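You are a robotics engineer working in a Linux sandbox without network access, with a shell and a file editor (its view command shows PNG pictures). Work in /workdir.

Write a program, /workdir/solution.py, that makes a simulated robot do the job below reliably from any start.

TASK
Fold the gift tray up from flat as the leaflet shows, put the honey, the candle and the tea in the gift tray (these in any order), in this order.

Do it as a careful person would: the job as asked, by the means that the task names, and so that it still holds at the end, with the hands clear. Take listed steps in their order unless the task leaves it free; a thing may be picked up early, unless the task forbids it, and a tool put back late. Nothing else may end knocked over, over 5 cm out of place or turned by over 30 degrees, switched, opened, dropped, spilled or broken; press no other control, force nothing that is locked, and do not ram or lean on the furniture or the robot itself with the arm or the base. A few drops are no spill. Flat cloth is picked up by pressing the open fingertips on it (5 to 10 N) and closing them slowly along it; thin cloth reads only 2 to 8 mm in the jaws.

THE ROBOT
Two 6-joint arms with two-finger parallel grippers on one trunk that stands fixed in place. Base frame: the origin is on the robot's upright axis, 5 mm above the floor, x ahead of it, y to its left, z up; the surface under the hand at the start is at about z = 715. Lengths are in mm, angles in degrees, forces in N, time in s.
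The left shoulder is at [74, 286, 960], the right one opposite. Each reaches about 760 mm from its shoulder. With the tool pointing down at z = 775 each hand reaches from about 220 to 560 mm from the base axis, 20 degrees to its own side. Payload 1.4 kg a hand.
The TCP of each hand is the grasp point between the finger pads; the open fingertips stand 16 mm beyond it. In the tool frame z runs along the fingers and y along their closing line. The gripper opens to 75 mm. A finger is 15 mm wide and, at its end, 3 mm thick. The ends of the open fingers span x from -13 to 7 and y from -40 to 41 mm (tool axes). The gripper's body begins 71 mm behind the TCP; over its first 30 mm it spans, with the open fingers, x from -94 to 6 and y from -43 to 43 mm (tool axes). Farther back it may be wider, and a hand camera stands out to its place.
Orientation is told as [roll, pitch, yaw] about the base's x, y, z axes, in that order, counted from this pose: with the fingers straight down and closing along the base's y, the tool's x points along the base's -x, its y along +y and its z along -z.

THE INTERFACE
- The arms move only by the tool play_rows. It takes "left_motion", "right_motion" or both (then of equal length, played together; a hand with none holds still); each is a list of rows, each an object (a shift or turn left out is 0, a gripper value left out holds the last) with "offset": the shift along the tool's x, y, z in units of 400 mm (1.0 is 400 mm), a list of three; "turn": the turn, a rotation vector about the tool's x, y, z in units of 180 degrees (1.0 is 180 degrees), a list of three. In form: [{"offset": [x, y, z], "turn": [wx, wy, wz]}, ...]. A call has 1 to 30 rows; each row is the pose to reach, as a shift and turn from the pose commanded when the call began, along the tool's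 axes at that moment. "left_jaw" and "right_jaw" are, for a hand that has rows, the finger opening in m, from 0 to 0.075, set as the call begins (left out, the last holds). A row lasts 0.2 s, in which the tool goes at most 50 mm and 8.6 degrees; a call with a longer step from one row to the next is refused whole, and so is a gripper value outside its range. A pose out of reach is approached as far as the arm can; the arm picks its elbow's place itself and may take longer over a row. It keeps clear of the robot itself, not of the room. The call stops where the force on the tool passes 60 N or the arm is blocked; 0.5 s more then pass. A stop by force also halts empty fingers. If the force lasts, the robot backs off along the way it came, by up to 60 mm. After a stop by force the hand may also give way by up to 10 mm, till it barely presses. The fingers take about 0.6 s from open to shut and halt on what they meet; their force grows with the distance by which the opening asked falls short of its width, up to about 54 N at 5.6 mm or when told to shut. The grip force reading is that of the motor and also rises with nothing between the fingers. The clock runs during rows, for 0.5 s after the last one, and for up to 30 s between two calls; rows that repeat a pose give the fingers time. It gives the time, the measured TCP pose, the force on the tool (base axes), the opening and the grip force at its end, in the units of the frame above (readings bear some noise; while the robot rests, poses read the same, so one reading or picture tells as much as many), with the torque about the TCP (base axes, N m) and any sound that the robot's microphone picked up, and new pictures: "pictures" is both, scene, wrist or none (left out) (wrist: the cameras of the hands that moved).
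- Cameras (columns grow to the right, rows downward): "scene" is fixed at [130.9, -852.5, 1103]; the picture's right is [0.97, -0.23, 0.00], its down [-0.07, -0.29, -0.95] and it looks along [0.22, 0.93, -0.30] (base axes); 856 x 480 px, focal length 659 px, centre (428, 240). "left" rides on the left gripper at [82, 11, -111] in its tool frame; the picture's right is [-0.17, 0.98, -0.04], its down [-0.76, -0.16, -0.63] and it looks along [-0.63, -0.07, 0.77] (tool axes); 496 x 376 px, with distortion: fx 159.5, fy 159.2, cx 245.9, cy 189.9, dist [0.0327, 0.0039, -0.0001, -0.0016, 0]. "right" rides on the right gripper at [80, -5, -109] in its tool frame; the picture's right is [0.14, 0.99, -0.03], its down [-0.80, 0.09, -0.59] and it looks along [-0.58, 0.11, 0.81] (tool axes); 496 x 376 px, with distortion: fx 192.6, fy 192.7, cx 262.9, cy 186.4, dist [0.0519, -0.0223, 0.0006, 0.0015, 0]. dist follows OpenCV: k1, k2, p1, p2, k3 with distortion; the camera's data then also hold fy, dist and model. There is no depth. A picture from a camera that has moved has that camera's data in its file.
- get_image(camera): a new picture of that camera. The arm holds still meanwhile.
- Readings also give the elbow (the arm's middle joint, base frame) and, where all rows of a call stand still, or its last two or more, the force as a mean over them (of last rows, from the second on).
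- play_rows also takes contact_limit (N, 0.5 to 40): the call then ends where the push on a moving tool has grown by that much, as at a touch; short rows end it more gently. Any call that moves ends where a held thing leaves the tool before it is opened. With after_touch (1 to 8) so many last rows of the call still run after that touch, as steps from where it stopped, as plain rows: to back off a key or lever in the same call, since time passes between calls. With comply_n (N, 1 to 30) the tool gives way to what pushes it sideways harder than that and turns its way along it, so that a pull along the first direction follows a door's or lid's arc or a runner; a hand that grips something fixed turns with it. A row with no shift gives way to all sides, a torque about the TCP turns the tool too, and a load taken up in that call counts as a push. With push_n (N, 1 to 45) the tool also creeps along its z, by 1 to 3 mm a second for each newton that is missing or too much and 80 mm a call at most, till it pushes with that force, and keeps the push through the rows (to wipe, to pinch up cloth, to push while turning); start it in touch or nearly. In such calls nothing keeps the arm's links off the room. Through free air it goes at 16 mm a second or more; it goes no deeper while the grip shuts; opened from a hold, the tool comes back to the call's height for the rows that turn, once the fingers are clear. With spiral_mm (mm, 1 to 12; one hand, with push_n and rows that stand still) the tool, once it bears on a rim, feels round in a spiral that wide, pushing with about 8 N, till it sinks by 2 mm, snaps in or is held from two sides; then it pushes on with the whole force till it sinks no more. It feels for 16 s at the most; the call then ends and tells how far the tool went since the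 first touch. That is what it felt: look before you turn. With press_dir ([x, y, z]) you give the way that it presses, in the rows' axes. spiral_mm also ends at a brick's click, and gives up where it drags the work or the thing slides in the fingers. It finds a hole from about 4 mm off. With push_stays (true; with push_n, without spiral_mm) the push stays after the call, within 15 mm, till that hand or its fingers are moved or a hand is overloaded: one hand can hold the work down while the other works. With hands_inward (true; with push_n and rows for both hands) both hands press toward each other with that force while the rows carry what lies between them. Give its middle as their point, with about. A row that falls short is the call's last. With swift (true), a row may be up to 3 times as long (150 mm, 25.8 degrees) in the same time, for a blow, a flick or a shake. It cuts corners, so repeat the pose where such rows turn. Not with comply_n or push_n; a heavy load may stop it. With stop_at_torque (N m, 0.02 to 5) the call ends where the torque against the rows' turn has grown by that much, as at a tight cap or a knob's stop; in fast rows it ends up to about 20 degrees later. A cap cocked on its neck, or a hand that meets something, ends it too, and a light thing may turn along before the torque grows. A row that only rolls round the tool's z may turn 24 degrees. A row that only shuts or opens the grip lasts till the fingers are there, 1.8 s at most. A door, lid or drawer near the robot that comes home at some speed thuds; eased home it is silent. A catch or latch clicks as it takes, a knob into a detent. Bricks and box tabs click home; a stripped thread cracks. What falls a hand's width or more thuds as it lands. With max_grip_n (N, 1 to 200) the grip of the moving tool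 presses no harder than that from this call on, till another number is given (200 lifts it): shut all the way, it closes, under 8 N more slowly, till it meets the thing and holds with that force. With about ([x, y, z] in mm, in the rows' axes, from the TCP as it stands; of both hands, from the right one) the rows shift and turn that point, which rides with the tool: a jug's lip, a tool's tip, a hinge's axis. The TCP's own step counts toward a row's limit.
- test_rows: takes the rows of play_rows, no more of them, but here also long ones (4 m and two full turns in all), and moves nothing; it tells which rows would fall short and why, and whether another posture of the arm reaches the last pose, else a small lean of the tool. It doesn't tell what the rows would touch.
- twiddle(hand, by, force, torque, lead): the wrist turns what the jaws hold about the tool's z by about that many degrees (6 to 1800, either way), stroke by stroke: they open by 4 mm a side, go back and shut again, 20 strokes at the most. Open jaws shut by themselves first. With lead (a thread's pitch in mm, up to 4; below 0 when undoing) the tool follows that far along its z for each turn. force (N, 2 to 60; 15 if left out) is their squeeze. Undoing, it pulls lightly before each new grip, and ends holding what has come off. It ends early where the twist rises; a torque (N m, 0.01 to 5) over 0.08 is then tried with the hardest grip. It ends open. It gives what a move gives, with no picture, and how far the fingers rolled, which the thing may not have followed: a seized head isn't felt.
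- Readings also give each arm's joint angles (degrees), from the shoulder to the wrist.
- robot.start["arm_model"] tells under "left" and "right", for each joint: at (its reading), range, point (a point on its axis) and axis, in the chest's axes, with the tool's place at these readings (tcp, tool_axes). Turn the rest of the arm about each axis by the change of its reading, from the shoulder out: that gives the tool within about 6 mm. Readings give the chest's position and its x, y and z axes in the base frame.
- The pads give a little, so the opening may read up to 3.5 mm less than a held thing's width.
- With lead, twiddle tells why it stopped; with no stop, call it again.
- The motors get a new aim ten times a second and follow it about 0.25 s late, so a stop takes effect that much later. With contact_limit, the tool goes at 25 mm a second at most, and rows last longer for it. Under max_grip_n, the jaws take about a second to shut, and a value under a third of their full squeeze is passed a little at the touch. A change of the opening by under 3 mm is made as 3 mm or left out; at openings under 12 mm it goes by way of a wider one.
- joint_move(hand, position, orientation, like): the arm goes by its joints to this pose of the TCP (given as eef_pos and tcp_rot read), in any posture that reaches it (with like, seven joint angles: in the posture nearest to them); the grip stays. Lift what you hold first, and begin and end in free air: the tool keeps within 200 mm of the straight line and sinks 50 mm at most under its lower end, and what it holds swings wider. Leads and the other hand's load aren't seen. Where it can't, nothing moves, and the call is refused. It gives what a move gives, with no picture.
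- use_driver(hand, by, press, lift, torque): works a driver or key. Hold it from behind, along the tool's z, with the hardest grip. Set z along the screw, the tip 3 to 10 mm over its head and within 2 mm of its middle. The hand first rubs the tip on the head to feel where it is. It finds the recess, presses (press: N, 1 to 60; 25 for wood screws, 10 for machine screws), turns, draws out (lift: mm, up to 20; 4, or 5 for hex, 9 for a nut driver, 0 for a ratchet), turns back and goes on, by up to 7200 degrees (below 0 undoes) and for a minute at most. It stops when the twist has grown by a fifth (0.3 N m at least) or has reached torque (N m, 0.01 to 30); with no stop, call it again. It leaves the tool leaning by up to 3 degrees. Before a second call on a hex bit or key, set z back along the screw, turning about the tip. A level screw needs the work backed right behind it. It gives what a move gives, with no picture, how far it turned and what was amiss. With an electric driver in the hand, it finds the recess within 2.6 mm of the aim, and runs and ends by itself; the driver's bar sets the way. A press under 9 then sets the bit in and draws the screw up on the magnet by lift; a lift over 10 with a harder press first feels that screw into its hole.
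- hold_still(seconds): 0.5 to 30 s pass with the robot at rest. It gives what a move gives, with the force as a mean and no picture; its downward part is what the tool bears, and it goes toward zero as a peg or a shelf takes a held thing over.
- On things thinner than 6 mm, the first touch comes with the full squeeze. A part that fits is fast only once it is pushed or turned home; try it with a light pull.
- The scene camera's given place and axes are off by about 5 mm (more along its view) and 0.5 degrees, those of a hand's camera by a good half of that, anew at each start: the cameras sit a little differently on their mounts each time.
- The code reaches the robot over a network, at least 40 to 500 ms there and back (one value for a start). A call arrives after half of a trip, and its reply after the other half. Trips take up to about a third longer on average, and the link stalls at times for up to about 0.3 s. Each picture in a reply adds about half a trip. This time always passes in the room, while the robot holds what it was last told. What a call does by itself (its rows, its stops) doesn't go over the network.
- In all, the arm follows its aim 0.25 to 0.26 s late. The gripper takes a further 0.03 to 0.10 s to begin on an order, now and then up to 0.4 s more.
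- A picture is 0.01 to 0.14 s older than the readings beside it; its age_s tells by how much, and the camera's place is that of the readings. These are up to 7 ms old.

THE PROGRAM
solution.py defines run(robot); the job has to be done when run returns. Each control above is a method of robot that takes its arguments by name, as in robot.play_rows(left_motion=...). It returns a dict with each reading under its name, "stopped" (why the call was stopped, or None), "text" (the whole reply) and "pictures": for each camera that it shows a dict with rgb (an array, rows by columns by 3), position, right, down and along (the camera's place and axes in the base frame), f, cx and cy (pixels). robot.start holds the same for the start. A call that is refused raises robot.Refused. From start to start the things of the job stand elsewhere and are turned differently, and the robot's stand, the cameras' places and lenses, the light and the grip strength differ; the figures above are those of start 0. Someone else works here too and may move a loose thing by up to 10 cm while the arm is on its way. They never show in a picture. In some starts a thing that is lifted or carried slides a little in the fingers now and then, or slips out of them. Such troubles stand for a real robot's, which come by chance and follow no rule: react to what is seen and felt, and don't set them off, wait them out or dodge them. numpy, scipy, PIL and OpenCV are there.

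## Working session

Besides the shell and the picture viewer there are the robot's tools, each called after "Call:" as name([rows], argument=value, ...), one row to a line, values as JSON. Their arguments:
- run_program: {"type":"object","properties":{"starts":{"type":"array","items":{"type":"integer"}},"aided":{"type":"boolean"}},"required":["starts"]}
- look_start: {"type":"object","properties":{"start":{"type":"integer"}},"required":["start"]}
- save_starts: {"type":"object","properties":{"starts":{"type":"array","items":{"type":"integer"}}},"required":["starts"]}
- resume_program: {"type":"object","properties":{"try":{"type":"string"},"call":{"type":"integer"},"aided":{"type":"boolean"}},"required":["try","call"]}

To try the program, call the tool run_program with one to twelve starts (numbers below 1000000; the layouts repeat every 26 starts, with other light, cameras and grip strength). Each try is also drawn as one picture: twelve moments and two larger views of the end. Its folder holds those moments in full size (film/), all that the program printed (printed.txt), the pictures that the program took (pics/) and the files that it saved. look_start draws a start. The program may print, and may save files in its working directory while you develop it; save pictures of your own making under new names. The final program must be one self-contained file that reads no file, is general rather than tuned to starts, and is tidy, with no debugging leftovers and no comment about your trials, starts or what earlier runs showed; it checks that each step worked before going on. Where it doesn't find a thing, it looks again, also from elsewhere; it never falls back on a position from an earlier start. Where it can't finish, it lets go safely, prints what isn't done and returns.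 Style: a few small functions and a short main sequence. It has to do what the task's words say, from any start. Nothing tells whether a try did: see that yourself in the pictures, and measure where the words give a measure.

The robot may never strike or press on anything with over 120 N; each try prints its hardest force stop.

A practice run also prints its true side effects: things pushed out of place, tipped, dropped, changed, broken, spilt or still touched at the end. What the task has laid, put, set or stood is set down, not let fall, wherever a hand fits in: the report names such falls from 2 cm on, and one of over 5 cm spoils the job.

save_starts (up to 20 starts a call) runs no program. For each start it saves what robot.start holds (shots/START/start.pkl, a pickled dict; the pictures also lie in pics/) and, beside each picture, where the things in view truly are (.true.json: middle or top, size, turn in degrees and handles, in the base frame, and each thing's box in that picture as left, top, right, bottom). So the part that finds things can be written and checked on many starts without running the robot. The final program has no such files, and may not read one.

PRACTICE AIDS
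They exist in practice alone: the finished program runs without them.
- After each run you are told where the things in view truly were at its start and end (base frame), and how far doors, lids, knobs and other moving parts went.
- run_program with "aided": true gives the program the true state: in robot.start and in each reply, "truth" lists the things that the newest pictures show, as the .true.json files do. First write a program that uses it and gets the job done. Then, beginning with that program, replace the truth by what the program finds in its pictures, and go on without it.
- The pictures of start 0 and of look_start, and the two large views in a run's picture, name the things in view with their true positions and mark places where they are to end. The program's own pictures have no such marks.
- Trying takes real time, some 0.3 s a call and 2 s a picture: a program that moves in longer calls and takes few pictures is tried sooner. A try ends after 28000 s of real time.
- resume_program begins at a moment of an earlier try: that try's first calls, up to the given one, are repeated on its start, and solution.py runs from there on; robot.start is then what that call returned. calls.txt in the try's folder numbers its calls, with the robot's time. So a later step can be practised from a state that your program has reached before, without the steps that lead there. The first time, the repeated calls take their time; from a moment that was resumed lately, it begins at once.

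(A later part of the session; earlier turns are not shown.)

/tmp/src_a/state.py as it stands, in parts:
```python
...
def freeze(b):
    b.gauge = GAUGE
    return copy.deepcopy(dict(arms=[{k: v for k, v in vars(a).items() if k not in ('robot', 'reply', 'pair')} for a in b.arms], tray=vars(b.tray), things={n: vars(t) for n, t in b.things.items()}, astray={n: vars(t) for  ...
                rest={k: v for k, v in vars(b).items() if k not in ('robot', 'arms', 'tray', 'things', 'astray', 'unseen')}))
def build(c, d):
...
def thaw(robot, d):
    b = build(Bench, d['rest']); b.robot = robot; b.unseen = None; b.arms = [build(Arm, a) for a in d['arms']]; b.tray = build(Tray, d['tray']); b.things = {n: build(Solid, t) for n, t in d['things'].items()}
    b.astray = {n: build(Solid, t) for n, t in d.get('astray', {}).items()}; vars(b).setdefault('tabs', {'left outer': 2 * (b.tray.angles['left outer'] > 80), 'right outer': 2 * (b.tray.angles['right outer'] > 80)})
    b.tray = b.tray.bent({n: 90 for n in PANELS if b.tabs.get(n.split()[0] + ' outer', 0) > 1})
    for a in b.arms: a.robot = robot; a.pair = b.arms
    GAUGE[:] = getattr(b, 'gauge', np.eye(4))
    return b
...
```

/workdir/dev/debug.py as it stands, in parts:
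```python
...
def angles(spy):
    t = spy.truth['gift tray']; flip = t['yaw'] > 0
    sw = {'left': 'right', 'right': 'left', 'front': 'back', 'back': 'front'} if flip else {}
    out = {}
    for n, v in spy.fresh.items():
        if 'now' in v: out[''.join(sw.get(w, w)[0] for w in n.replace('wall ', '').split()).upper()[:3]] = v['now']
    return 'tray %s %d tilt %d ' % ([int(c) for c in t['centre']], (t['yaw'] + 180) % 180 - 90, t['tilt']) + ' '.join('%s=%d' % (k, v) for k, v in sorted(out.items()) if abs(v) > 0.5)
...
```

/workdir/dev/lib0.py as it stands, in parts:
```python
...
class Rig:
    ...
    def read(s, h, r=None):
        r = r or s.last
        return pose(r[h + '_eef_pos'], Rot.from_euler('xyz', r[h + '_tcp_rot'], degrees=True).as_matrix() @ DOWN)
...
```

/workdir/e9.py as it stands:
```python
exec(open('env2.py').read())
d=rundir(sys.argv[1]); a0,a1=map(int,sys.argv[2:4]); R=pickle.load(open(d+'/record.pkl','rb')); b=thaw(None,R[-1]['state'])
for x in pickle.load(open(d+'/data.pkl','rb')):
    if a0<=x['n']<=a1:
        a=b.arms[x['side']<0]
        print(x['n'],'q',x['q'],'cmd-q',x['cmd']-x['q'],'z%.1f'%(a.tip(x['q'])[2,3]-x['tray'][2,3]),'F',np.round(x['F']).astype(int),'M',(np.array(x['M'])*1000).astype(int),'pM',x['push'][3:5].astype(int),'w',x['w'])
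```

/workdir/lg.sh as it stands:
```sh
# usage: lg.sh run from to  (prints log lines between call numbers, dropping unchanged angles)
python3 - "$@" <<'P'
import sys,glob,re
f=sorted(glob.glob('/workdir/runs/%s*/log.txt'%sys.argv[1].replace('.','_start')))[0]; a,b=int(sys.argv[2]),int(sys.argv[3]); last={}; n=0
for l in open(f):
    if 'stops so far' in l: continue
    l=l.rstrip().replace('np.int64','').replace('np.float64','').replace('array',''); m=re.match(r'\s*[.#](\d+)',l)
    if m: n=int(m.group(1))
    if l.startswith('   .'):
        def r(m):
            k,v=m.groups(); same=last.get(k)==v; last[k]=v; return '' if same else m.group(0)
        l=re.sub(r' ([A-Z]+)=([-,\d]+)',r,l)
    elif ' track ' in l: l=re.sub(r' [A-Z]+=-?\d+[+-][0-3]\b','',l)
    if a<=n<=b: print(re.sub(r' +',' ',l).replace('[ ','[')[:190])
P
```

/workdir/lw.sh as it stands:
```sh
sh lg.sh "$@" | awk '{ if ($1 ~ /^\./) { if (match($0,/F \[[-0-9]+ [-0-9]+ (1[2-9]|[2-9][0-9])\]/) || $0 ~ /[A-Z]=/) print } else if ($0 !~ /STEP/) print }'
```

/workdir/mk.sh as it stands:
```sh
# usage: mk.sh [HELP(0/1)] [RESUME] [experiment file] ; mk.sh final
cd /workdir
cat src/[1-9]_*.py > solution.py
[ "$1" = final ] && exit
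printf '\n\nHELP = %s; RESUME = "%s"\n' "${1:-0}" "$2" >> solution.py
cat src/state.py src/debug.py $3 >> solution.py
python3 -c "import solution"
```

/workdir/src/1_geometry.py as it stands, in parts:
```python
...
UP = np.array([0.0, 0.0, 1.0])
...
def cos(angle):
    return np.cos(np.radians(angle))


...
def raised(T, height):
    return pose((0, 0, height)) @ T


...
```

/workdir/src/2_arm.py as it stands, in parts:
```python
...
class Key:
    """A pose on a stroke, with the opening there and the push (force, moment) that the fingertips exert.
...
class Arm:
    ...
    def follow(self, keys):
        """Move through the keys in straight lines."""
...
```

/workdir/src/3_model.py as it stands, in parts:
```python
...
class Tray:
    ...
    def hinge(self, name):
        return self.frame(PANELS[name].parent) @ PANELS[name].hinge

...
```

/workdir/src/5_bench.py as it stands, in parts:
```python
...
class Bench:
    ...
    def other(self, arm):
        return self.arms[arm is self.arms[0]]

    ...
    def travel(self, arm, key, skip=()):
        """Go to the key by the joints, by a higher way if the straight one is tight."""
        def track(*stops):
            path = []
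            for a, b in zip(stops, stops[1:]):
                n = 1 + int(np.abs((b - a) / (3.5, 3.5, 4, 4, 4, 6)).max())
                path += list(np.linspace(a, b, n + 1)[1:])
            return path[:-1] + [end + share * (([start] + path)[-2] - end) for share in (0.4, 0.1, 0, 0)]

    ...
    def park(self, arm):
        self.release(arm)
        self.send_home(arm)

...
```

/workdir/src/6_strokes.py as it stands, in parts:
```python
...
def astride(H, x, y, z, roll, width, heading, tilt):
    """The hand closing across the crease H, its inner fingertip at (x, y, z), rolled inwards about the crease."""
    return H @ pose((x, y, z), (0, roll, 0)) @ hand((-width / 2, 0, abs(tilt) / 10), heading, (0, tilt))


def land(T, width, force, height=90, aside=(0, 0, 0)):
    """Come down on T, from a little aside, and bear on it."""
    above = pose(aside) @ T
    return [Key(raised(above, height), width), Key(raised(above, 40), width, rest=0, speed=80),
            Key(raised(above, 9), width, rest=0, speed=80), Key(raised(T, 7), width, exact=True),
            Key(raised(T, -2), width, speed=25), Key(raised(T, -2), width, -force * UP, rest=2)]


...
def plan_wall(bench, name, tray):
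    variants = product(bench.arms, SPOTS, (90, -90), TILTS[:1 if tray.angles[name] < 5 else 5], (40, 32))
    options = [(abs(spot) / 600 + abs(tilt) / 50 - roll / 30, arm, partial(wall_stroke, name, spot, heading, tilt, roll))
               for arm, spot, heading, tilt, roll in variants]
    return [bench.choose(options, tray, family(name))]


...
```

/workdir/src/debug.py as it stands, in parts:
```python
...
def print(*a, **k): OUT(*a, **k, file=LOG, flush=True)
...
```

Call:
run_program(starts=[12,13,14,15,16,17], aided=true)

```text
start 12: the program ran to its end; ended at 134 s after 62 calls; force stops 0; side effects: none; picture: runs/077_start12/film.png
truly, at the start (base frame, mm): gift tray middle [411.0, -2.0, 712.0], turned 113.0 degrees; honey middle [524.0, 418.0, 740.0], turned 80.0 degrees; gift tray inside top [408.0, -3.0, 713.0], turned 113.0 degrees; candle middle [540.0, -333.0, 745.0], turned -15.0 degrees; tea middle [379.0, -217.0, 749.0], turned 135.0 degrees; gift tray right wall top middle [348.0, 145.0, 712.0], turned to 0.0 degrees (shut 90.0, open 0.0); gift tray right inner wall middle [337.0, 172.0, 712.0], turned to 0.0 degrees (shut 90.0, open 0.0); gift tray right outer wall middle [360.0, 118.0, 712.0], turned to 0.0 degrees (shut 90.0, open 0.0); gift tray right back ear middle [276.0, 81.0, 712.0], turned to 0.0 degrees (shut 90.0, open 0.0); gift tray left back ear middle [378.0, -157.0, 712.0], turned to 0.0 degrees (shut 90.0, open 0.0); gift tray back wall middle [326.0, -38.0, 712.0], turned to 0.0 degrees (shut 90.0, open 0.0); gift tray right front ear middle [444.0, 154.0, 712.0], turned to 0.0 degrees (shut 90.0, open 0.0); gift tray left outer wall middle [463.0, -121.0, 712.0], turned to 0.0 degrees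 (shut 90.0, open 0.0); gift tray left wall top middle [475.0, -148.0, 712.0], turned to 0.0 degrees (shut 90.0, open 0.0); gift tray left inner wall middle [486.0, -175.0, 712.0], turned to 0.0 degrees (shut 90.0, open 0.0); gift tray front wall middle [497.0, 35.0, 712.0], turned to 0.0 degrees (shut 90.0, open 0.0)
truly, at the end (base frame, mm): gift tray middle [411.0, -2.0, 712.0], turned 113.0 degrees; honey middle [524.0, 418.0, 740.0], turned 80.0 degrees; gift tray inside top [408.0, -3.0, 713.0], turned 113.0 degrees; candle middle [540.0, -333.0, 745.0], turned -15.0 degrees; tea middle [379.0, -217.0, 749.0], turned 135.0 degrees; gift tray back wall middle [326.0, -38.0, 713.0], turned to 2.5 degrees (shut 90.0, open 0.0); gift tray front wall middle [497.0, 35.0, 712.0], turned to 0.0 degrees (shut 90.0, open 0.0); gift tray left outer wall middle [463.0, -121.0, 712.0], turned to 0.0 degrees (shut 90.0, open 0.0); gift tray right outer wall middle [360.0, 118.0, 712.0], turned to 0.0 degrees (shut 90.0, open 0.0); gift tray left back ear middle [378.0, -157.0, 713.0], turned to 0.0 degrees (shut 90.0, open 0.0); gift tray right back ear middle [276.0, 81.0, 713.0], turned to 0.0 degrees (shut 90.0, open 0.0); gift tray left wall top middle [475.0, -148.0, 712.0], turned to -0.0 degrees (shut 90.0, open 0.0); gift tray right wall top middle [348.0, 145.0, 712.0], turned to 0.0 degrees (shut 90.0, open 0.0); gift tray left front ear middle [547.0, -84.0, 712.0], turned to 0.0 degrees (shut 90.0, open 0.0); gift tray right front ear middle [444.0, 154.0, 712.0], turned to 0.0 degrees (shut 90.0, open 0.0); gift tray left inner wall middle [486.0, -175.0, 712.0], turned to -0.0 degrees (shut 90.0, open 0.0)
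truly, parts that move: gift tray right wall top turns from 90 (shut) to 0 (open) degrees: 0 at the start, 0 to 0 on the way, 0 at the end; gift tray right inner wall turns from 90 (shut) to 0 (open) degrees: 0 at the start, 0 to 0 on the way, -0 at the end; gift tray right outer wall turns from 90 (shut) to 0 (open) degrees: 0 at the start, 0 to 0 on the way, 0 at the end; gift tray right back ear turns from 90 (shut) to 0 (open) degrees: 0 at the start, 0 to 0 on the way, 0 at the end; gift tray left back ear turns from 90 (shut) to 0 (open) degrees: 0 at the start, 0 to 0 on the way, 0 at the end; gift tray back wall turns from 90 (shut) to 0 (open) degrees: 0 at the start, 0 to 2.5 on the way, 2.5 at the end; gift tray right front ear turns from 90 (shut) to 0 (open) degrees: 0 at the start, 0 to 0 on the way, 0 at the end; gift tray left outer wall turns from 90 (shut) to 0 (open) degrees: 0 at the start, 0 to 0 on the way, 0 at the end
TypeError: Spy.__getattr__.<locals>.call() takes 0 positional arguments but 1 was given
END calls 62 time 133.4 cpu 27

start 13: the program ran to its end; ended at 131 s after 62 calls; force stops 0; side effects: none; picture: runs/077_start13/film.png
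truly, at the start (base frame, mm): gift tray middle [333.0, -120.0, 723.0], turned -105.0 degrees; honey middle [413.0, 233.0, 752.0], turned 98.0 degrees; gift tray inside top [337.0, -121.0, 724.0], turned -105.0 degrees; candle middle [504.0, -275.0, 755.0], turned 85.0 degrees; tea middle [456.0, -394.0, 760.0], turned -35.0 degrees; gift tray right back ear middle [389.0, -269.0, 723.0], turned to 0.0 degrees (shut 90.0, open 0.0); gift tray right inner wall middle [285.0, -303.0, 723.0], turned to 0.0 degrees (shut 90.0, open 0.0); gift tray left front ear middle [277.0, 28.0, 723.0], turned to 0.0 degrees (shut 90.0, open 0.0); gift tray right wall top middle [293.0, -275.0, 723.0], turned to 0.0 degrees (shut 90.0, open 0.0); gift tray right outer wall middle [300.0, -246.0, 723.0], turned to 0.0 degrees (shut 90.0, open 0.0); gift tray left outer wall middle [366.0, 6.0, 723.0], turned to 0.0 degrees (shut 90.0, open 0.0); gift tray left wall top middle [373.0, 35.0, 723.0], turned to 0.0 degrees (shut 90.0, open 0.0); gift tray front wall middle [243.0, -97.0, 723.0], turned to 0.0 degrees (shut 90.0, open 0.0); gift tray left inner wall middle [381.0, 63.0, 723.0], turned to 0.0 degrees (shut 90.0, open 0.0); gift tray back wall middle [423.0, -144.0, 723.0], turned to 0.0 degrees (shut 90.0, open 0.0); gift tray left back ear middle [454.0, -18.0, 723.0], turned to 0.0 degrees (shut 90.0, open 0.0)
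truly, at the end (base frame, mm): gift tray middle [338.0, -119.0, 723.0], turned -105.0 degrees; honey middle [413.0, 233.0, 752.0], turned 98.0 degrees; gift tray inside top [342.0, -120.0, 724.0], turned -105.0 degrees; candle middle [504.0, -275.0, 755.0], turned 85.0 degrees; tea middle [456.0, -394.0, 760.0], turned -35.0 degrees; gift tray back wall middle [428.0, -143.0, 723.0], turned to 0.1 degrees (shut 90.0, open 0.0); gift tray front wall middle [248.0, -94.0, 723.0], turned to 0.0 degrees (shut 90.0, open 0.0); gift tray right outer wall middle [304.0, -244.0, 723.0], turned to 0.1 degrees (shut 90.0, open 0.0); gift tray left outer wall middle [372.0, 6.0, 723.0], turned to 0.1 degrees (shut 90.0, open 0.0); gift tray right back ear middle [392.0, -268.0, 723.0], turned to 0.1 degrees (shut 90.0, open 0.0); gift tray left back ear middle [460.0, -18.0, 723.0], turned to 0.1 degrees (shut 90.0, open 0.0); gift tray right wall top middle [296.0, -273.0, 723.0], turned to -0.0 degrees (shut 90.0, open 0.0); gift tray left wall top middle [380.0, 35.0, 723.0], turned to 0.0 degrees (shut 90.0, open 0.0); gift tray right front ear middle [215.0, -220.0, 723.0], turned to 0.0 degrees (shut 90.0, open 0.0); gift tray left front ear middle [283.0, 30.0, 723.0], turned to 0.0 degrees (shut 90.0, open 0.0); gift tray right inner wall middle [288.0, -302.0, 723.0], turned to -0.0 degrees (shut 90.0, open 0.0)
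truly, parts that move: gift tray right back ear turns from 90 (shut) to 0 (open) degrees: 0 at the start, 0 to 0.1 on the way, 0.1 at the end; gift tray right inner wall turns from 90 (shut) to 0 (open) degrees: 0 at the start, 0 to 0 on the way, -0 at the end; gift tray left front ear turns from 90 (shut) to 0 (open) degrees: 0 at the start, 0 to 0 on the way, 0 at the end; gift tray right wall top turns from 90 (shut) to 0 (open) degrees: 0 at the start, 0 to 0 on the way, -0 at the end; gift tray right outer wall turns from 90 (shut) to 0 (open) degrees: 0 at the start, 0 to 0.1 on the way, 0.1 at the end; gift tray left outer wall turns from 90 (shut) to 0 (open) degrees: 0 at the start, 0 to 0.1 on the way, 0.1 at the end; gift tray left wall top turns from 90 (shut) to 0 (open) degrees: 0 at the start, 0 to 0 on the way, 0 at the end; gift tray front wall turns from 90 (shut) to 0 (open) degrees: 0 at the start, 0 to 0 on the way, 0 at the end
TypeError: Spy.__getattr__.<locals>.call() takes 0 positional arguments but 1 was given
END calls 62 time 130.2 cpu 25

start 14: the program ran to its end; ended at 198 s after 87 calls; force stops 1, the hardest at 60 N; side effects: none; picture: runs/077_start14/film.png
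truly, at the start (base frame, mm): gift tray middle [387.0, -151.0, 727.0], turned 85.0 degrees; honey middle [442.0, 185.0, 754.0], turned -27.0 degrees; gift tray inside top [383.0, -151.0, 729.0], turned 85.0 degrees; candle middle [536.0, -353.0, 763.0], turned 55.0 degrees; tea middle [269.0, -373.0, 766.0], turned -88.0 degrees; gift tray right back ear middle [306.0, -14.0, 727.0], turned to 0.0 degrees (shut 90.0, open 0.0); gift tray left back ear middle [285.0, -272.0, 727.0], turned to 0.0 degrees (shut 90.0, open 0.0); gift tray right wall top middle [400.0, 8.0, 727.0], turned to 0.0 degrees (shut 90.0, open 0.0); gift tray right inner wall middle [403.0, 37.0, 727.0], turned to 0.0 degrees (shut 90.0, open 0.0); gift tray right outer wall middle [398.0, -22.0, 727.0], turned to 0.0 degrees (shut 90.0, open 0.0); gift tray left outer wall middle [376.0, -281.0, 727.0], turned to 0.0 degrees (shut 90.0, open 0.0); gift tray left wall top middle [373.0, -310.0, 727.0], turned to 0.0 degrees (shut 90.0, open 0.0); gift tray left inner wall middle [371.0, -340.0, 727.0], turned to 0.0 degrees (shut 90.0, open 0.0); gift tray back wall middle [294.0, -143.0, 727.0], turned to 0.0 degrees (shut 90.0, open 0.0); gift tray left front ear middle [467.0, -288.0, 727.0], turned to 0.0 degrees (shut 90.0, open 0.0); gift tray right front ear middle [489.0, -30.0, 727.0], turned to 0.0 degrees (shut 90.0, open 0.0)
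truly, at the end (base frame, mm): gift tray middle [377.0, -152.0, 727.0], turned 84.0 degrees; honey middle [442.0, 185.0, 754.0], turned -27.0 degrees; gift tray inside top [373.0, -151.0, 729.0], turned 84.0 degrees; candle middle [536.0, -353.0, 763.0], turned 55.0 degrees; tea middle [269.0, -373.0, 766.0], turned -88.0 degrees; gift tray front wall middle [468.0, -161.0, 735.0], turned to 16.3 degrees (shut 90.0, open 0.0); gift tray right front ear middle [480.0, -32.0, 734.0], turned to 0.0 degrees (shut 90.0, open 0.0); gift tray left front ear middle [454.0, -290.0, 734.0], turned to 0.0 degrees (shut 90.0, open 0.0); gift tray back wall middle [284.0, -143.0, 727.0], turned to 0.1 degrees (shut 90.0, open 0.0); gift tray right outer wall middle [390.0, -22.0, 728.0], turned to 0.2 degrees (shut 90.0, open 0.0); gift tray left outer wall middle [364.0, -281.0, 728.0], turned to 0.3 degrees (shut 90.0, open 0.0); gift tray right wall top middle [393.0, 7.0, 728.0], turned to -0.0 degrees (shut 90.0, open 0.0); gift tray left wall top middle [361.0, -311.0, 728.0], turned to -0.1 degrees (shut 90.0, open 0.0); gift tray right back ear middle [298.0, -14.0, 727.0], turned to 0.0 degrees (shut 90.0, open 0.0); gift tray left back ear middle [273.0, -272.0, 727.0], turned to 0.1 degrees (shut 90.0, open 0.0); gift tray right inner wall middle [395.0, 36.0, 728.0], turned to -0.0 degrees (shut 90.0, open 0.0)
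truly, parts that move: gift tray right back ear turns from 90 (shut) to 0 (open) degrees: 0 at the start, 0 to 0 on the way, 0 at the end; gift tray left back ear turns from 90 (shut) to 0 (open) degrees: 0 at the start, 0 to 0.2 on the way, 0.1 at the end; gift tray right wall top turns from 90 (shut) to 0 (open) degrees: 0 at the start, 0 to 0 on the way, -0 at the end; gift tray right inner wall turns from 90 (shut) to 0 (open) degrees: 0 at the start, 0 to 0 on the way, -0 at the end; gift tray right outer wall turns from 90 (shut) to 0 (open) degrees: 0 at the start, 0 to 0.2 on the way, 0.2 at the end; gift tray left outer wall turns from 90 (shut) to 0 (open) degrees: 0 at the start, 0 to 0.3 on the way, 0.3 at the end; gift tray left wall top turns from 90 (shut) to 0 (open) degrees: 0 at the start, -0.1 to 0 on the way, -0.1 at the end; gift tray left inner wall turns from 90 (shut) to 0 (open) degrees: 0 at the start, -0.1 to 0 on the way, -0.1 at the end
Trying again to fold the back wall: stopped in row 26 (right hand): the force on the tool passed its limit at 60 N (the readings are from after the st
TypeError: Spy.__getattr__.<locals>.call() takes 0 positional arguments but 1 was given
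END calls 87 time 197.0 cpu 24

start 15: the program ran to its end; ended at 998 s after 552 calls; force stops 0; side effects: gift is still touched; picture: runs/077_start15/film.png
truly, at the start (base frame, mm): gift tray middle [394.0, 14.0, 712.0], turned 54.0 degrees; honey middle [486.0, 307.0, 742.0], turned 12.0 degrees; gift tray inside top [391.0, 17.0, 714.0], turned 54.0 degrees; candle middle [384.0, -331.0, 744.0], turned 59.0 degrees; tea middle [428.0, -244.0, 746.0], turned 23.0 degrees; gift tray right back ear middle [396.0, 173.0, 712.0], turned to 0.0 degrees (shut 90.0, open 0.0); gift tray back wall middle [319.0, 69.0, 712.0], turned to 0.0 degrees (shut 90.0, open 0.0); gift tray right outer wall middle [471.0, 119.0, 712.0], turned to 0.0 degrees (shut 90.0, open 0.0); gift tray right wall top middle [488.0, 143.0, 712.0], turned to 0.0 degrees (shut 90.0, open 0.0); gift tray right inner wall middle [506.0, 167.0, 712.0], turned to 0.0 degrees (shut 90.0, open 0.0); gift tray right front ear middle [544.0, 64.0, 712.0], turned to 0.0 degrees (shut 90.0, open 0.0); gift tray front wall middle [469.0, -41.0, 712.0], turned to 0.0 degrees (shut 90.0, open 0.0); gift tray left back ear middle [243.0, -36.0, 712.0], turned to 0.0 degrees (shut 90.0, open 0.0); gift tray left outer wall middle [317.0, -91.0, 712.0], turned to 0.0 degrees (shut 90.0, open 0.0); gift tray left wall top middle [299.0, -115.0, 712.0], turned to 0.0 degrees (shut 90.0, open 0.0); gift tray left front ear middle [391.0, -145.0, 712.0], turned to 0.0 degrees (shut 90.0, open 0.0)
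truly, at the end (base frame, mm): gift tray middle [372.0, 52.0, 712.0], turned 78.0 degrees; honey middle [524.0, 226.0, 742.0], turned 4.0 degrees; gift tray inside top [368.0, 53.0, 714.0], turned 78.0 degrees; candle middle [384.0, -331.0, 744.0], turned 59.0 degrees; tea middle [428.0, -244.0, 746.0], turned 23.0 degrees; gift tray right inner wall middle [392.0, 146.0, 740.0], turned to 92.3 degrees (shut 90.0, open 0.0); gift tray right outer wall middle [393.0, 153.0, 739.0], turned to 89.5 degrees (shut 90.0, open 0.0); gift tray right wall top middle [392.0, 150.0, 766.0], turned to 86.9 degrees (shut 90.0, open 0.0); gift tray back wall middle [307.0, 65.0, 739.0], turned to 90.6 degrees (shut 90.0, open 0.0); gift tray front wall middle [437.0, 38.0, 739.0], turned to 90.6 degrees (shut 90.0, open 0.0); gift tray left front ear middle [388.0, -58.0, 737.0], turned to 80.8 degrees (shut 90.0, open 0.0); gift tray left back ear middle [312.0, -50.0, 737.0], turned to 67.2 degrees (shut 90.0, open 0.0); gift tray left inner wall middle [341.0, -102.0, 748.0], turned to 0.5 degrees (shut 90.0, open 0.0); gift tray left outer wall middle [346.0, -76.0, 714.0], turned to 2.6 degrees (shut 90.0, open 0.0); gift tray left wall top middle [341.0, -101.0, 718.0], turned to 85.5 degrees (shut 90.0, open 0.0); leaflet middle [703.0, -13.0, 831.0], turned -106.0 degrees
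truly, parts that move: gift tray right back ear turns from 90 (shut) to 0 (open) degrees: 0 at the start, -68.3 to 153.5 on the way, 89.6 at the end; gift tray back wall turns from 90 (shut) to 0 (open) degrees: 0 at the start, 0 to 157.8 on the way, 90.6 at the end; gift tray right outer wall turns from 90 (shut) to 0 (open) degrees: 0 at the start, 0 to 90.6 on the way, 89.5 at the end; gift tray right wall top turns from 90 (shut) to 0 (open) degrees: 0 at the start, 0 to 99.8 on the way, 86.9 at the end; gift tray right inner wall turns from 90 (shut) to 0 (open) degrees: 0 at the start, -0.1 to 109.7 on the way, 92.3 at the end; gift tray right front ear turns from 90 (shut) to 0 (open) degrees: 0 at the start, -60.9 to 150.5 on the way, 89.6 at the end; gift tray front wall turns from 90 (shut) to 0 (open) degrees: 0 at the start, 0 to 155.5 on the way, 90.6 at the end; gift tray left back ear turns from 90 (shut) to 0 (open) degrees: 0 at the start, -68.3 to 153.2 on the way, 67.2 at the end
TypeError: Spy.__getattr__.<locals>.call() takes 0 positional arguments but 1 was given
END calls 552 time 997.7 cpu 74

start 16: the program ran to its end; ended at 581 s after 153 calls; force stops 0; side effects: none; picture: runs/077_start16/film.png
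truly, at the start (base frame, mm): gift tray middle [337.0, -103.0, 728.0], turned -85.0 degrees; honey middle [380.0, 262.0, 756.0], turned 107.0 degrees; gift tray inside top [341.0, -102.0, 730.0], turned -85.0 degrees; candle middle [380.0, -372.0, 762.0], turned -67.0 degrees; tea middle [417.0, -445.0, 762.0], turned -172.0 degrees; gift tray left front ear middle [234.0, 18.0, 728.0], turned to 0.0 degrees (shut 90.0, open 0.0); gift tray left outer wall middle [325.0, 27.0, 728.0], turned to 0.0 degrees (shut 90.0, open 0.0); gift tray left wall top middle [322.0, 56.0, 728.0], turned to 0.0 degrees (shut 90.0, open 0.0); gift tray left inner wall middle [320.0, 86.0, 728.0], turned to 0.0 degrees (shut 90.0, open 0.0); gift tray front wall middle [244.0, -111.0, 728.0], turned to 0.0 degrees (shut 90.0, open 0.0); gift tray left back ear middle [417.0, 35.0, 728.0], turned to 0.0 degrees (shut 90.0, open 0.0); gift tray right inner wall middle [354.0, -291.0, 728.0], turned to 0.0 degrees (shut 90.0, open 0.0); gift tray right wall top middle [352.0, -262.0, 728.0], turned to 0.0 degrees (shut 90.0, open 0.0); gift tray back wall middle [430.0, -94.0, 728.0], turned to 0.0 degrees (shut 90.0, open 0.0); gift tray right front ear middle [258.0, -240.0, 728.0], turned to 0.0 degrees (shut 90.0, open 0.0); gift tray right outer wall middle [349.0, -232.0, 728.0], turned to 0.0 degrees (shut 90.0, open 0.0)
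truly, at the end (base frame, mm): gift tray middle [337.0, -103.0, 728.0], turned -85.0 degrees; honey middle [380.0, 262.0, 756.0], turned 107.0 degrees; gift tray inside top [341.0, -102.0, 730.0], turned -85.0 degrees; candle middle [380.0, -372.0, 762.0], turned -67.0 degrees; tea middle [417.0, -445.0, 762.0], turned -172.0 degrees; gift tray right inner wall middle [354.0, -291.0, 728.0], turned to 0.0 degrees (shut 90.0, open 0.0); gift tray right wall top middle [352.0, -262.0, 728.0], turned to 0.0 degrees (shut 90.0, open 0.0); gift tray right front ear middle [258.0, -240.0, 728.0], turned to 0.0 degrees (shut 90.0, open 0.0); gift tray right outer wall middle [349.0, -232.0, 728.0], turned to 0.0 degrees (shut 90.0, open 0.0); gift tray right back ear middle [440.0, -223.0, 728.0], turned to 0.0 degrees (shut 90.0, open 0.0); gift tray front wall middle [244.0, -111.0, 728.0], turned to 0.0 degrees (shut 90.0, open 0.0); gift tray left inner wall middle [320.0, 86.0, 728.0], turned to 0.0 degrees (shut 90.0, open 0.0); gift tray left wall top middle [322.0, 56.0, 728.0], turned to 0.0 degrees (shut 90.0, open 0.0); gift tray back wall middle [430.0, -94.0, 728.0], turned to 0.0 degrees (shut 90.0, open 0.0); gift tray left outer wall middle [325.0, 27.0, 728.0], turned to 0.0 degrees (shut 90.0, open 0.0); gift tray left back ear middle [417.0, 35.0, 728.0], turned to 0.0 degrees (shut 90.0, open 0.0)
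truly, parts that move: gift tray left front ear turns from 90 (shut) to 0 (open) degrees: 0 at the start, 0 to 0 on the way, 0 at the end; gift tray left outer wall turns from 90 (shut) to 0 (open) degrees: 0 at the start, 0 to 0 on the way, 0 at the end; gift tray left wall top turns from 90 (shut) to 0 (open) degrees: 0 at the start, 0 to 0 on the way, 0 at the end; gift tray left inner wall turns from 90 (shut) to 0 (open) degrees: 0 at the start, 0 to 0 on the way, 0 at the end; gift tray front wall turns from 90 (shut) to 0 (open) degrees: 0 at the start, 0 to 0 on the way, 0 at the end; gift tray left back ear turns from 90 (shut) to 0 (open) degrees: 0 at the start, 0 to 0 on the way, 0 at the end; gift tray right inner wall turns from 90 (shut) to 0 (open) degrees: 0 at the start, 0 to 0 on the way, 0 at the end; gift tray right wall top turns from 90 (shut) to 0 (open) degrees: 0 at the start, 0 to 0 on the way, 0 at the end
Trying again to find the tray and the three items: an item is not in sight
Trying again to find the tray and the three items: an item is not in sight
Trying again to find the tray and the three items: an item is not in sight
Not done: could not find the tray and the three items; the steps after it are left undone.
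END calls 153 time 580.5 cpu 327

start 17: the program ran to its end; ended at 712 s after 366 calls; force stops 0; side effects: none; picture: runs/077_start17/film.png
truly, at the start (base frame, mm): gift tray middle [377.0, 188.0, 724.0], turned -54.0 degrees; honey middle [223.0, 453.0, 752.0], turned 21.0 degrees; gift tray inside top [380.0, 190.0, 726.0], turned -54.0 degrees; candle middle [595.0, -94.0, 757.0], turned -149.0 degrees; tea middle [495.0, -114.0, 762.0], turned 68.0 degrees; gift tray left outer wall middle [300.0, 292.0, 724.0], turned to 0.0 degrees (shut 90.0, open 0.0); gift tray left wall top middle [282.0, 317.0, 724.0], turned to 0.0 degrees (shut 90.0, open 0.0); gift tray left inner wall middle [265.0, 340.0, 724.0], turned to 0.0 degrees (shut 90.0, open 0.0); gift tray left back ear middle [374.0, 346.0, 724.0], turned to 0.0 degrees (shut 90.0, open 0.0); gift tray left front ear middle [226.0, 238.0, 724.0], turned to 0.0 degrees (shut 90.0, open 0.0); gift tray back wall middle [452.0, 243.0, 724.0], turned to 0.0 degrees (shut 90.0, open 0.0); gift tray front wall middle [302.0, 133.0, 724.0], turned to 0.0 degrees (shut 90.0, open 0.0); leaflet middle [609.0, 229.0, 843.0], turned -63.0 degrees; gift tray right outer wall middle [454.0, 83.0, 724.0], turned to 0.0 degrees (shut 90.0, open 0.0); gift tray right back ear middle [527.0, 137.0, 724.0], turned to 0.0 degrees (shut 90.0, open 0.0); gift tray right front ear middle [379.0, 29.0, 724.0], turned to 0.0 degrees (shut 90.0, open 0.0)
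truly, at the end (base frame, mm): gift tray middle [356.0, 144.0, 724.0], turned -84.0 degrees; gift tray inside top [360.0, 145.0, 726.0], turned -84.0 degrees; candle middle [595.0, -94.0, 757.0], turned -149.0 degrees; tea middle [495.0, -114.0, 762.0], turned 68.0 degrees; gift tray front wall middle [291.0, 138.0, 751.0], turned to 91.3 degrees (shut 90.0, open 0.0); gift tray left front ear middle [310.0, 243.0, 749.0], turned to 84.3 degrees (shut 90.0, open 0.0); gift tray right front ear middle [330.0, 38.0, 749.0], turned to 83.0 degrees (shut 90.0, open 0.0); gift tray back wall middle [424.0, 151.0, 751.0], turned to 86.5 degrees (shut 90.0, open 0.0); gift tray left back ear middle [385.0, 251.0, 751.0], turned to 83.0 degrees (shut 90.0, open 0.0); gift tray right back ear middle [405.0, 45.0, 751.0], turned to 83.6 degrees (shut 90.0, open 0.0); gift tray left outer wall middle [344.0, 274.0, 724.0], turned to 0.0 degrees (shut 90.0, open 0.0); gift tray right outer wall middle [369.0, 15.0, 724.0], turned to 0.0 degrees (shut 90.0, open 0.0); gift tray right wall top middle [372.0, -15.0, 724.0], turned to -0.0 degrees (shut 90.0, open 0.0); gift tray left inner wall middle [338.0, 333.0, 726.0], turned to -1.6 degrees (shut 90.0, open 0.0); gift tray right inner wall middle [375.0, -44.0, 724.0], turned to -0.0 degrees (shut 90.0, open 0.0); leaflet middle [611.0, 230.0, 843.0], turned -63.0 degrees
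truly, parts that move: gift tray left outer wall turns from 90 (shut) to 0 (open) degrees: 0 at the start, 0 to 0.2 on the way, 0 at the end; gift tray left wall top turns from 90 (shut) to 0 (open) degrees: 0 at the start, 0 to 3.5 on the way, 3.5 at the end; gift tray left inner wall turns from 90 (shut) to 0 (open) degrees: 0 at the start, -1.6 to 0 on the way, -1.6 at the end; gift tray left back ear turns from 90 (shut) to 0 (open) degrees: 0 at the start, -27.9 to 151.1 on the way, 83 at the end; gift tray left front ear turns from 90 (shut) to 0 (open) degrees: 0 at the start, -59.5 to 153 on the way, 84.3 at the end; gift tray back wall turns from 90 (shut) to 0 (open) degrees: 0 at the start, 0 to 146.4 on the way, 86.5 at the end; gift tray front wall turns from 90 (shut) to 0 (open) degrees: 0 at the start, 0 to 155.6 on the way, 91.3 at the end; gift tray right outer wall turns from 90 (shut) to 0 (open) degrees: 0 at the start, 0 to 0.3 on the way, 0 at the end
TypeError: Spy.__getattr__.<locals>.call() takes 0 positional arguments but 1 was given
END calls 366 time 711.7 cpu 55
```

```bash
cd /workdir && sed -i "s/'astray', 'unseen')/'astray', 'unseen', 'failed')/; s/b.unseen = None;/b.unseen = None; b.failed = [];/" src/state.py; sh lw.sh 077.12 52 62 | cut -c1-100; python3 e9.py 077.12 55 57; sh lw.sh 077.13 52 62 | cut -c1-100; python3 e9.py 077.13 52 57; sh lw.sh 077.14 43 87 | cut -c1-110;  python3 e9.py 077.14 53 57
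```

```text
 .52 l [-92 32 0] err [-4 -3 1] F [4 -3 37] w 74.4 g 0.0 (411,-2,23)
 .53 l [-88 33 0] err [-4 -2 1] F [-3 -1 33] w 68.4 g 5.1 (411,-2,23)
 .54 l [-88 33 0] err [-4 -3 1] F [0 -2 36] w 68.4 g 4.1 (411,-2,23)
 .55 l [-88 32 0] err [-2 -3 1] F [1 -2 32] w 64.0 g 17.6 (411,-2,23)
 .57 l [-60 29 10] err [16 -6 -12] F [2 -1 32] w 14.4 g 0.1 (411,-2,23) FW=2
#62 track (411,-2,23) d[2.7 0.1 -0.8] 0.5 tilt0
Traceback (most recent call last):
 File "solution.py", line 1663, in run
 experiment(Bench(spy)) if 'experiment' in globals() else main(spy)
 ~~~~^^^^^
 File "solution.py", line 1549, in run
 fold_tray(bench)
 ~~~~~~~~~^^^^^^^
 File "solution.py", line 1390, in fold_tray
 fold(bench, plan_wall, wall, 56, 52, 12)
 ~~~~^^^^^^^^^^^^^^^^^^^^^^^^^^^^^^^^^^^^
 File "solution.py", line 1353, in fold
 repeat(bench, partial(work, bench, planner, name), lambda: bench.tray.angles[name] >= next(demands)
 ~~~~~~^^^^^^^^^^^^^^^^^^^^^^^^^^^^^^^^^^^^^^^^^^^^^^^^^^^^^^^^^^^^^^^^^^^^^^^^^^^^^^^^^^^^^^^^^^^^^
 File "solution.py", line 1343, in repeat
 step()
 ~~~~^^
 File "solution.py", line 1609, in g
 x = before(*a, **k) if before else None; r = None
 ~~~~~~^^^^^^^^^
 File "solution.py", line 1648, in on_step
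 File "solution.py", line 1564, in freeze
 return copy.deepcopy(dict(arms=[{k: v for k, v in vars(a).items() if k not in ('robot', 'reply', 'p
 ~~~~~~~~~~~~~^^^^^^^^^^^^^^^^^^^^^^^^^^^^^^^^^^^^^^^^^^^^^^^^^^^^^^^^^^^^^^^^^^^^^^^^^^^^^^^^^^^^^^
TypeError: Spy.__getattr__.<locals>.call() takes 0 positional arguments but 1 was given

END calls 62 time 133.4 cpu 27
55 q [ 54.   54.5  86.1  38.1  91.9 -14.2] cmd-q [-0.   9.7  4.7 -4.9 -7.8  0.8] z-10.0 F [ 2 -2 32] M [ 320 -680   20] pM [-288  675] w 64.0
57 q [ 37.4  78.3  44.6  75.8  58.7 -38. ] cmd-q [  0.5  10.    2.4 -15.7   7.9  -5.1] z-1.4 F [ 2  1 32] M [160   0  10] pM [-280  656] w 14.4
 .52 r [89 2 0] err [2 2 1] F [1 0 36] w 74.7 g 0.0 (333,-120,-15)
 .53 r [91 4 4] err [7 4 5] F [5 1 31] w 68.4 g 4.2 (336,-121,-15)
 .54 r [91 5 4] err [7 5 5] F [2 0 30] w 68.5 g 4.3 (336,-121,-15)
 .55 r [92 5 3] err [7 5 4] F [-1 -1 33] w 68.2 g 16.8 (336,-121,-15)
 .57 r [67 1 7] err [-8 1 -15] F [0 1 28] w 11.1 g 0.0 (344,-121,-15)
#62 track (338,-119,-15) d[1.1 -0.8 0.6] 0.8 tilt0
Traceback (most recent call last):
 File "solution.py", line 1663, in run
 experiment(Bench(spy)) if 'experiment' in globals() else main(spy)
 ~~~~^^^^^
 File "solution.py", line 1549, in run
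 fold_tray(bench)
 ~~~~~~~~~^^^^^^^
 File "solution.py", line 1390, in fold_tray
 fold(bench, plan_wall, wall, 56, 52, 12)
 ~~~~^^^^^^^^^^^^^^^^^^^^^^^^^^^^^^^^^^^^
 File "solution.py", line 1353, in fold
 repeat(bench, partial(work, bench, planner, name), lambda: bench.tray.angles[name] >= next(demands)
 ~~~~~~^^^^^^^^^^^^^^^^^^^^^^^^^^^^^^^^^^^^^^^^^^^^^^^^^^^^^^^^^^^^^^^^^^^^^^^^^^^^^^^^^^^^^^^^^^^^^
 File "solution.py", line 1343, in repeat
 step()
 ~~~~^^
 File "solution.py", line 1609, in g
 x = before(*a, **k) if before else None; r = None
 ~~~~~~^^^^^^^^^
 File "solution.py", line 1648, in on_step
 File "solution.py", line 1564, in freeze
 return copy.deepcopy(dict(arms=[{k: v for k, v in vars(a).items() if k not in ('robot', 'reply', 'p
 ~~~~~~~~~~~~~^^^^^^^^^^^^^^^^^^^^^^^^^^^^^^^^^^^^^^^^^^^^^^^^^^^^^^^^^^^^^^^^^^^^^^^^^^^^^^^^^^^^^^
TypeError: Spy.__getattr__.<locals>.call() takes 0 positional arguments but 1 was given

END calls 62 time 130.2 cpu 25
52 q [ 27.9  52.8  87.5  44.4  88.7 -44.7] cmd-q [ 0.1 10.   3.8 -9.  -6.  -1.1] z-9.9 F [ 1  0 36] M [ 70 220 -70] pM [0 0] w 74.7
53 q [ 27.7  51.8  88.   43.9  88.1 -44.8] cmd-q [ 0.6  7.9  4.4 -8.  -6.2  0.6] z-5.6 F [ 5 -1 31] M [  70 1020   40] pM [ 47 198] w 68.4
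54 q [ 27.8  51.7  88.2  43.5  88.4 -44.7] cmd-q [  0.5   7.4   3.1 -11.7  -1.5   0.6] z-5.4 F [ 2  0 30] M [ 200 1120   20] pM [-164 -693] w 68.5
55 q [ 27.8  52.3  87.3  44.   88.4 -44.7] cmd-q [  0.2   8.3   2.7 -11.6  -1.5   0.2] z-6.7 F [-1  0 33] M [160 790  90] pM [-169 -714] w 68.2
57 q [ 43.4  40.1 126.1  -6.  119.5 -34.6] cmd-q [  0.4   7.    3.9   6.6 -14.1   5.3] z-3.3 F [ 1  0 28] M [-70 -10  80] pM [-164 -694] w 11.1
#43 survey (387,-151,-5) d[0.4 7.6 -2. ] 1.4 tilt0 1
 honey (442,185,-27) d[-9.1 -1. 2. ] size[0. 0. 4.] r-0.4 yaw0 tilt0
 candle (536,-353,55) d[6.6 2.5 -3.2] size[0. 0. -5.5] r1.4 yaw0 tilt0
 tea (269,-373,-88) d[6.5 -2. 1. ] size[-0.7 -2.3 1.9] r0.0 yaw2 tilt0
#43 t89 PLAN 1.0 r wall_stroke ['back wall', 0, 90, 0, 40]
#45 track (387,-151,-5) d[0.9 -0.1 0.1] 1.5 tilt0
 .52 r [88 1 1] err [1 1 2] F [-6 -2 38] w 74.2 g 0.0 (387,-151,-5)
 .53 r [87 1 2] err [3 1 3] F [4 -1 30] w 68.2 g 0.0 (387,-151,-5)
 .54 r [89 2 4] err [4 2 5] F [0 -1 30] w 68.2 g 0.2 (387,-151,-5)
 .55 r [88 1 1] err [3 1 2] F [-6 -2 34] w 66.8 g 17.0 (387,-151,-5)
 .57 r [64 0 9] err [-11 0 -13] F [1 1 19] w 12.6 g 0.0 (384,-151,-5) BW=10
 .58 r [96 -2 2] err [8 -2 1] F [0 -2 12] w 74.9 g 0.1 (384,-151,-5)
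#62 track (384,-151,-5) d[0.5 1.5 0.3] 1.2 tilt0
#62 t146 PLAN 1.0 r wall_stroke ['back wall', 0, 90, 0, 40]
#64 track (384,-151,-5) d[1.8 -0. 0.2] 1.1 tilt0
 .70 r [86 0 1] err [-1 0 2] F [-7 -2 38] w 74.2 g 0.1 (384,-151,-5)
 .71 r [86 2 2] err [2 2 2] F [4 1 30] w 68.2 g 1.4 (385,-151,-5)
 .72 r [87 3 4] err [4 3 5] F [0 0 29] w 68.2 g 0.6 (385,-151,-5)
 .73 r [86 2 1] err [1 2 2] F [-4 -2 32] w 67.9 g 18.2 (385,-151,-5)
#74 TEXT stopped in row 26 (right hand): the force on the tool passed its limit at 60 N (the readings are from
 .74 r [84 -2 13] err [0 0 0] F [-1 0 1] w 52.8 g 0.1 (377,-152,-6) BW=16
Trying again to fold the back wall: stopped in row 26 (right hand): the force on the tool passed its limit at 
#87 track (377,-152,-6) d[8.7 1.7 0.2] 2.1 tilt0 BW=16-7
Traceback (most recent call last):
 File "solution.py", line 1663, in run
 experiment(Bench(spy)) if 'experiment' in globals() else main(spy)
 ~~~~^^^^^
 File "solution.py", line 1549, in run
 fold_tray(bench)
 ~~~~~~~~~^^^^^^^
 File "solution.py", line 1390, in fold_tray
 fold(bench, plan_wall, wall, 56, 52, 12)
 ~~~~^^^^^^^^^^^^^^^^^^^^^^^^^^^^^^^^^^^^
 File "solution.py", line 1353, in fold
 repeat(bench, partial(work, bench, planner, name), lambda: bench.tray.angles[name] >= next(demands), tries, "
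 ~~~~~~^^^^^^^^^^^^^^^^^^^^^^^^^^^^^^^^^^^^^^^^^^^^^^^^^^^^^^^^^^^^^^^^^^^^^^^^^^^^^^^^^^^^^^^^^^^^^^^^^^^^^^^
 File "solution.py", line 1340, in repeat
 take_stock(bench)
 ~~~~~~~~~~^^^^^^^
 File "solution.py", line 1299, in take_stock
 inspect(bench, arm, worked)
 ~~~~~~~^^^^^^^^^^^^^^^^^^^^
 File "solution.py", line 973, in inspect
 return track(bench, arm, worked)
 File "solution.py", line 1611, in g
 r = f(*a, **k); return r
 File "solution.py", line 953, in track
 evidence = bench.tray_evidence(bench.view(arm.name, load=load))
 ~~~~~~~~~~^^^^^^^^^^^^^^^^^^^^^
 File "solution.py", line 1613, in g
 if after: after(r, x, *a, **k)
 ~~~~~^^^^^^^^^^^^^^^
 File "solution.py", line 1618, in on_view
 RECORD.append(dict(n=b.robot.n, camera=camera, picture={k: v for k, v in p.items() if k != 'rgb'}, state=free
 ~~~~~~^^^
 File "solution.py", line 1564, in freeze
 return copy.deepcopy(dict(arms=[{k: v for k, v in vars(a).items() if k not in ('robot', 'reply', 'pair')} for
 ~~~~~~~~~~~~~^^^^^^^^^^^^^^^^^^^^^^^^^^^^^^^^^^^^^^^^^^^^^^^^^^^^^^^^^^^^^^^^^^^^^^^^^^^^^^^^^^^^^^^^^^^^^^^^
TypeError: Spy.__getattr__.<locals>.call() takes 0 positional arguments but 1 was given

END calls 87 time 197.0 cpu 24
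53 q [ 13.4  52.6  86.4  46.4  90.  104.3] cmd-q [ 0.2  8.7  5.  -0.4  8.3  1. ] z-11.1 F [ 4 -1 30] M [210 830 100] pM [ 12 203] w 68.2
54 q [ 13.4  52.3  86.3  46.3  90.1 104.6] cmd-q [ 0.2  8.2  3.7 -5.5 10.   0.7] z-8.3 F [ 0 -1 30] M [ 260 1010  -10] pM [ -43 -711] w 68.2
55 q [ 13.4  53.1  85.4  47.1  90.1 104.5] cmd-q [ 0.1  9.4  3.4 -5.4 10.   0.6] z-11.2 F [-6 -2 34] M [160 130 -50] pM [ -45 -732] w 66.8
57 q [ 21.5  36.  138.5 -25.8 105.7 106.2] cmd-q [-0.   5.7  4.1 17.6  1.2 -4.1] z-1.3 F [ 1  1 19] M [ 80 -60 -80] pM [ -43 -712] w 12.6
```

```bash
cd /workdir && python3 - <<'E'
s=open('lg.sh').read().replace("    if 'stops so far' in l: continue\n","    if 'stops so far' in l or not (l.startswith(('#','   .','Try','Done','Not','END','cal','err','   honey','   candle','   tea')) or 'Error' in l): continue\n"); open('lg.sh','w').write(s)
E
cat > exp.py <<'E'

def experiment(b):
    name = WHICH
    _, arm, stroke = plan_wall(b, name, b.tray)[0]
    b.park(b.other(arm))
    for grip, share, force, jaw, rolls in TRIALS:
        print('#%d TRIAL' % b.robot.n, grip, share, force, jaw)
        b.travel(arm, stroke(b.tray)[0]); track(b, arm)
        _, spot, heading, tilt, roll = stroke.args; H = b.tray.hinge(name); inset = 16
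        def at(a, width, z=-0.5): return astride(H, inset, spot, z, a, width, heading, tilt)
        def pinned(a, width, share=1, **how):
            moment = force * width * cos(a) / 2 - np.interp(width, (20, 70), (250, 60))
            return Key(at(a, width), width, np.r_[-force * UP, H[:3, 1] * share * moment], speed=18, **how)
        shut = dict(jaw=jaw, grip=grip)
        keys = land(at(-3, 75, 1.5), 75, force, 80) + [pinned(-3, 68, -0.2), pinned(-3, 68, share), pinned(-3, 68, share, rest=3, **shut)]
        keys += [pinned(a, 68, rest=2, **shut) for a in rolls]
        keys += [Key(at(0, 75), 75, -10 * UP), Key(at(0, 75), 75), Key(raised(at(0, 75), 80), 75)]
        arm.follow(keys)
        b.tray.angles[name] = 0
S = (0, 3, 6, 9)
WHICH = 'back wall'; TRIALS = [(20, 0.7, 32, 13, S), (20, 0.7, 32, 50, S), (20, 0.2, 32, 50, S), (20, 0.2, 32, 13, S + (12, 16, 20, 24, 28, 32, 36, 40))]
E
sh mk.sh 0 077_start13/s43 exp.py
```

```text
(no output)
```

Call:
resume_program(try="077_start13", call=43, aided=true)

```text
start 13: the program ran to its end; ended at 225 s after 83 calls; force stops 0; side effects: none; picture: runs/078_start13/film.png
truly, at the start (base frame, mm): gift tray middle [333.0, -120.0, 723.0], turned -105.0 degrees; honey middle [413.0, 233.0, 752.0], turned 98.0 degrees; gift tray inside top [337.0, -121.0, 724.0], turned -105.0 degrees; candle middle [504.0, -275.0, 755.0], turned 85.0 degrees; tea middle [456.0, -394.0, 760.0], turned -35.0 degrees; gift tray right back ear middle [389.0, -269.0, 723.0], turned to 0.0 degrees (shut 90.0, open 0.0); gift tray right inner wall middle [285.0, -303.0, 723.0], turned to 0.0 degrees (shut 90.0, open 0.0); gift tray left front ear middle [277.0, 28.0, 723.0], turned to 0.0 degrees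 (shut 90.0, open 0.0); gift tray right wall top middle [293.0, -275.0, 723.0], turned to 0.0 degrees (shut 90.0, open 0.0); gift tray right outer wall middle [300.0, -246.0, 723.0], turned to 0.0 degrees (shut 90.0, open 0.0); gift tray left outer wall middle [366.0, 6.0, 723.0], turned to 0.0 degrees (shut 90.0, open 0.0); gift tray left wall top middle [373.0, 35.0, 723.0], turned to 0.0 degrees (shut 90.0, open 0.0); gift tray front wall middle [243.0, -97.0, 723.0], turned to 0.0 degrees (shut 90.0, open 0.0); gift tray left inner wall middle [381.0, 63.0, 723.0], turned to 0.0 degrees (shut 90.0, open 0.0); gift tray back wall middle [423.0, -144.0, 723.0], turned to 0.0 degrees (shut 90.0, open 0.0); gift tray left back ear middle [454.0, -18.0, 723.0], turned to 0.0 degrees (shut 90.0, open 0.0)
truly, at the end (base frame, mm): gift tray middle [345.0, -111.0, 723.0], turned -104.0 degrees; honey middle [413.0, 233.0, 752.0], turned 98.0 degrees; gift tray inside top [349.0, -112.0, 724.0], turned -104.0 degrees; candle middle [504.0, -275.0, 755.0], turned 85.0 degrees; tea middle [456.0, -394.0, 760.0], turned -35.0 degrees; gift tray back wall middle [435.0, -134.0, 723.0], turned to 0.1 degrees (shut 90.0, open 0.0); gift tray right back ear middle [402.0, -260.0, 723.0], turned to 0.1 degrees (shut 90.0, open 0.0); gift tray left back ear middle [466.0, -9.0, 723.0], turned to 0.1 degrees (shut 90.0, open 0.0); gift tray right outer wall middle [313.0, -237.0, 723.0], turned to 0.1 degrees (shut 90.0, open 0.0); gift tray left outer wall middle [377.0, 15.0, 723.0], turned to 0.1 degrees (shut 90.0, open 0.0); gift tray right wall top middle [305.0, -266.0, 723.0], turned to -0.0 degrees (shut 90.0, open 0.0); gift tray front wall middle [255.0, -88.0, 723.0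], turned to 0.0 degrees (shut 90.0, open 0.0); gift tray left wall top middle [385.0, 44.0, 723.0], turned to -0.0 degrees (shut 90.0, open 0.0); gift tray right inner wall middle [298.0, -294.0, 723.0], turned to -0.0 degrees (shut 90.0, open 0.0); gift tray left inner wall middle [392.0, 72.0, 723.0], turned to -0.0 degrees (shut 90.0, open 0.0); gift tray right front ear middle [224.0, -214.0, 723.0], turned to 0.0 degrees (shut 90.0, open 0.0)
truly, parts that move: gift tray right back ear turns from 90 (shut) to 0 (open) degrees: 0 at the start, 0 to 0.1 on the way, 0.1 at the end; gift tray right inner wall turns from 90 (shut) to 0 (open) degrees: 0 at the start, 0 to 0 on the way, -0 at the end; gift tray left front ear turns from 90 (shut) to 0 (open) degrees: 0 at the start, 0 to 0 on the way, 0 at the end; gift tray right wall top turns from 90 (shut) to 0 (open) degrees: 0 at the start, 0 to 0 on the way, -0 at the end; gift tray right outer wall turns from 90 (shut) to 0 (open) degrees: 0 at the start, 0 to 0.1 on the way, 0.1 at the end; gift tray left outer wall turns from 90 (shut) to 0 (open) degrees: 0 at the start, 0 to 0.1 on the way, 0.1 at the end; gift tray left wall top turns from 90 (shut) to 0 (open) degrees: 0 at the start, 0 to 0 on the way, -0 at the end; gift tray front wall turns from 90 (shut) to 0 (open) degrees: 0 at the start, 0 to 0 on the way, 0 at the end
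END calls 126 time 224.7 cpu 1
```

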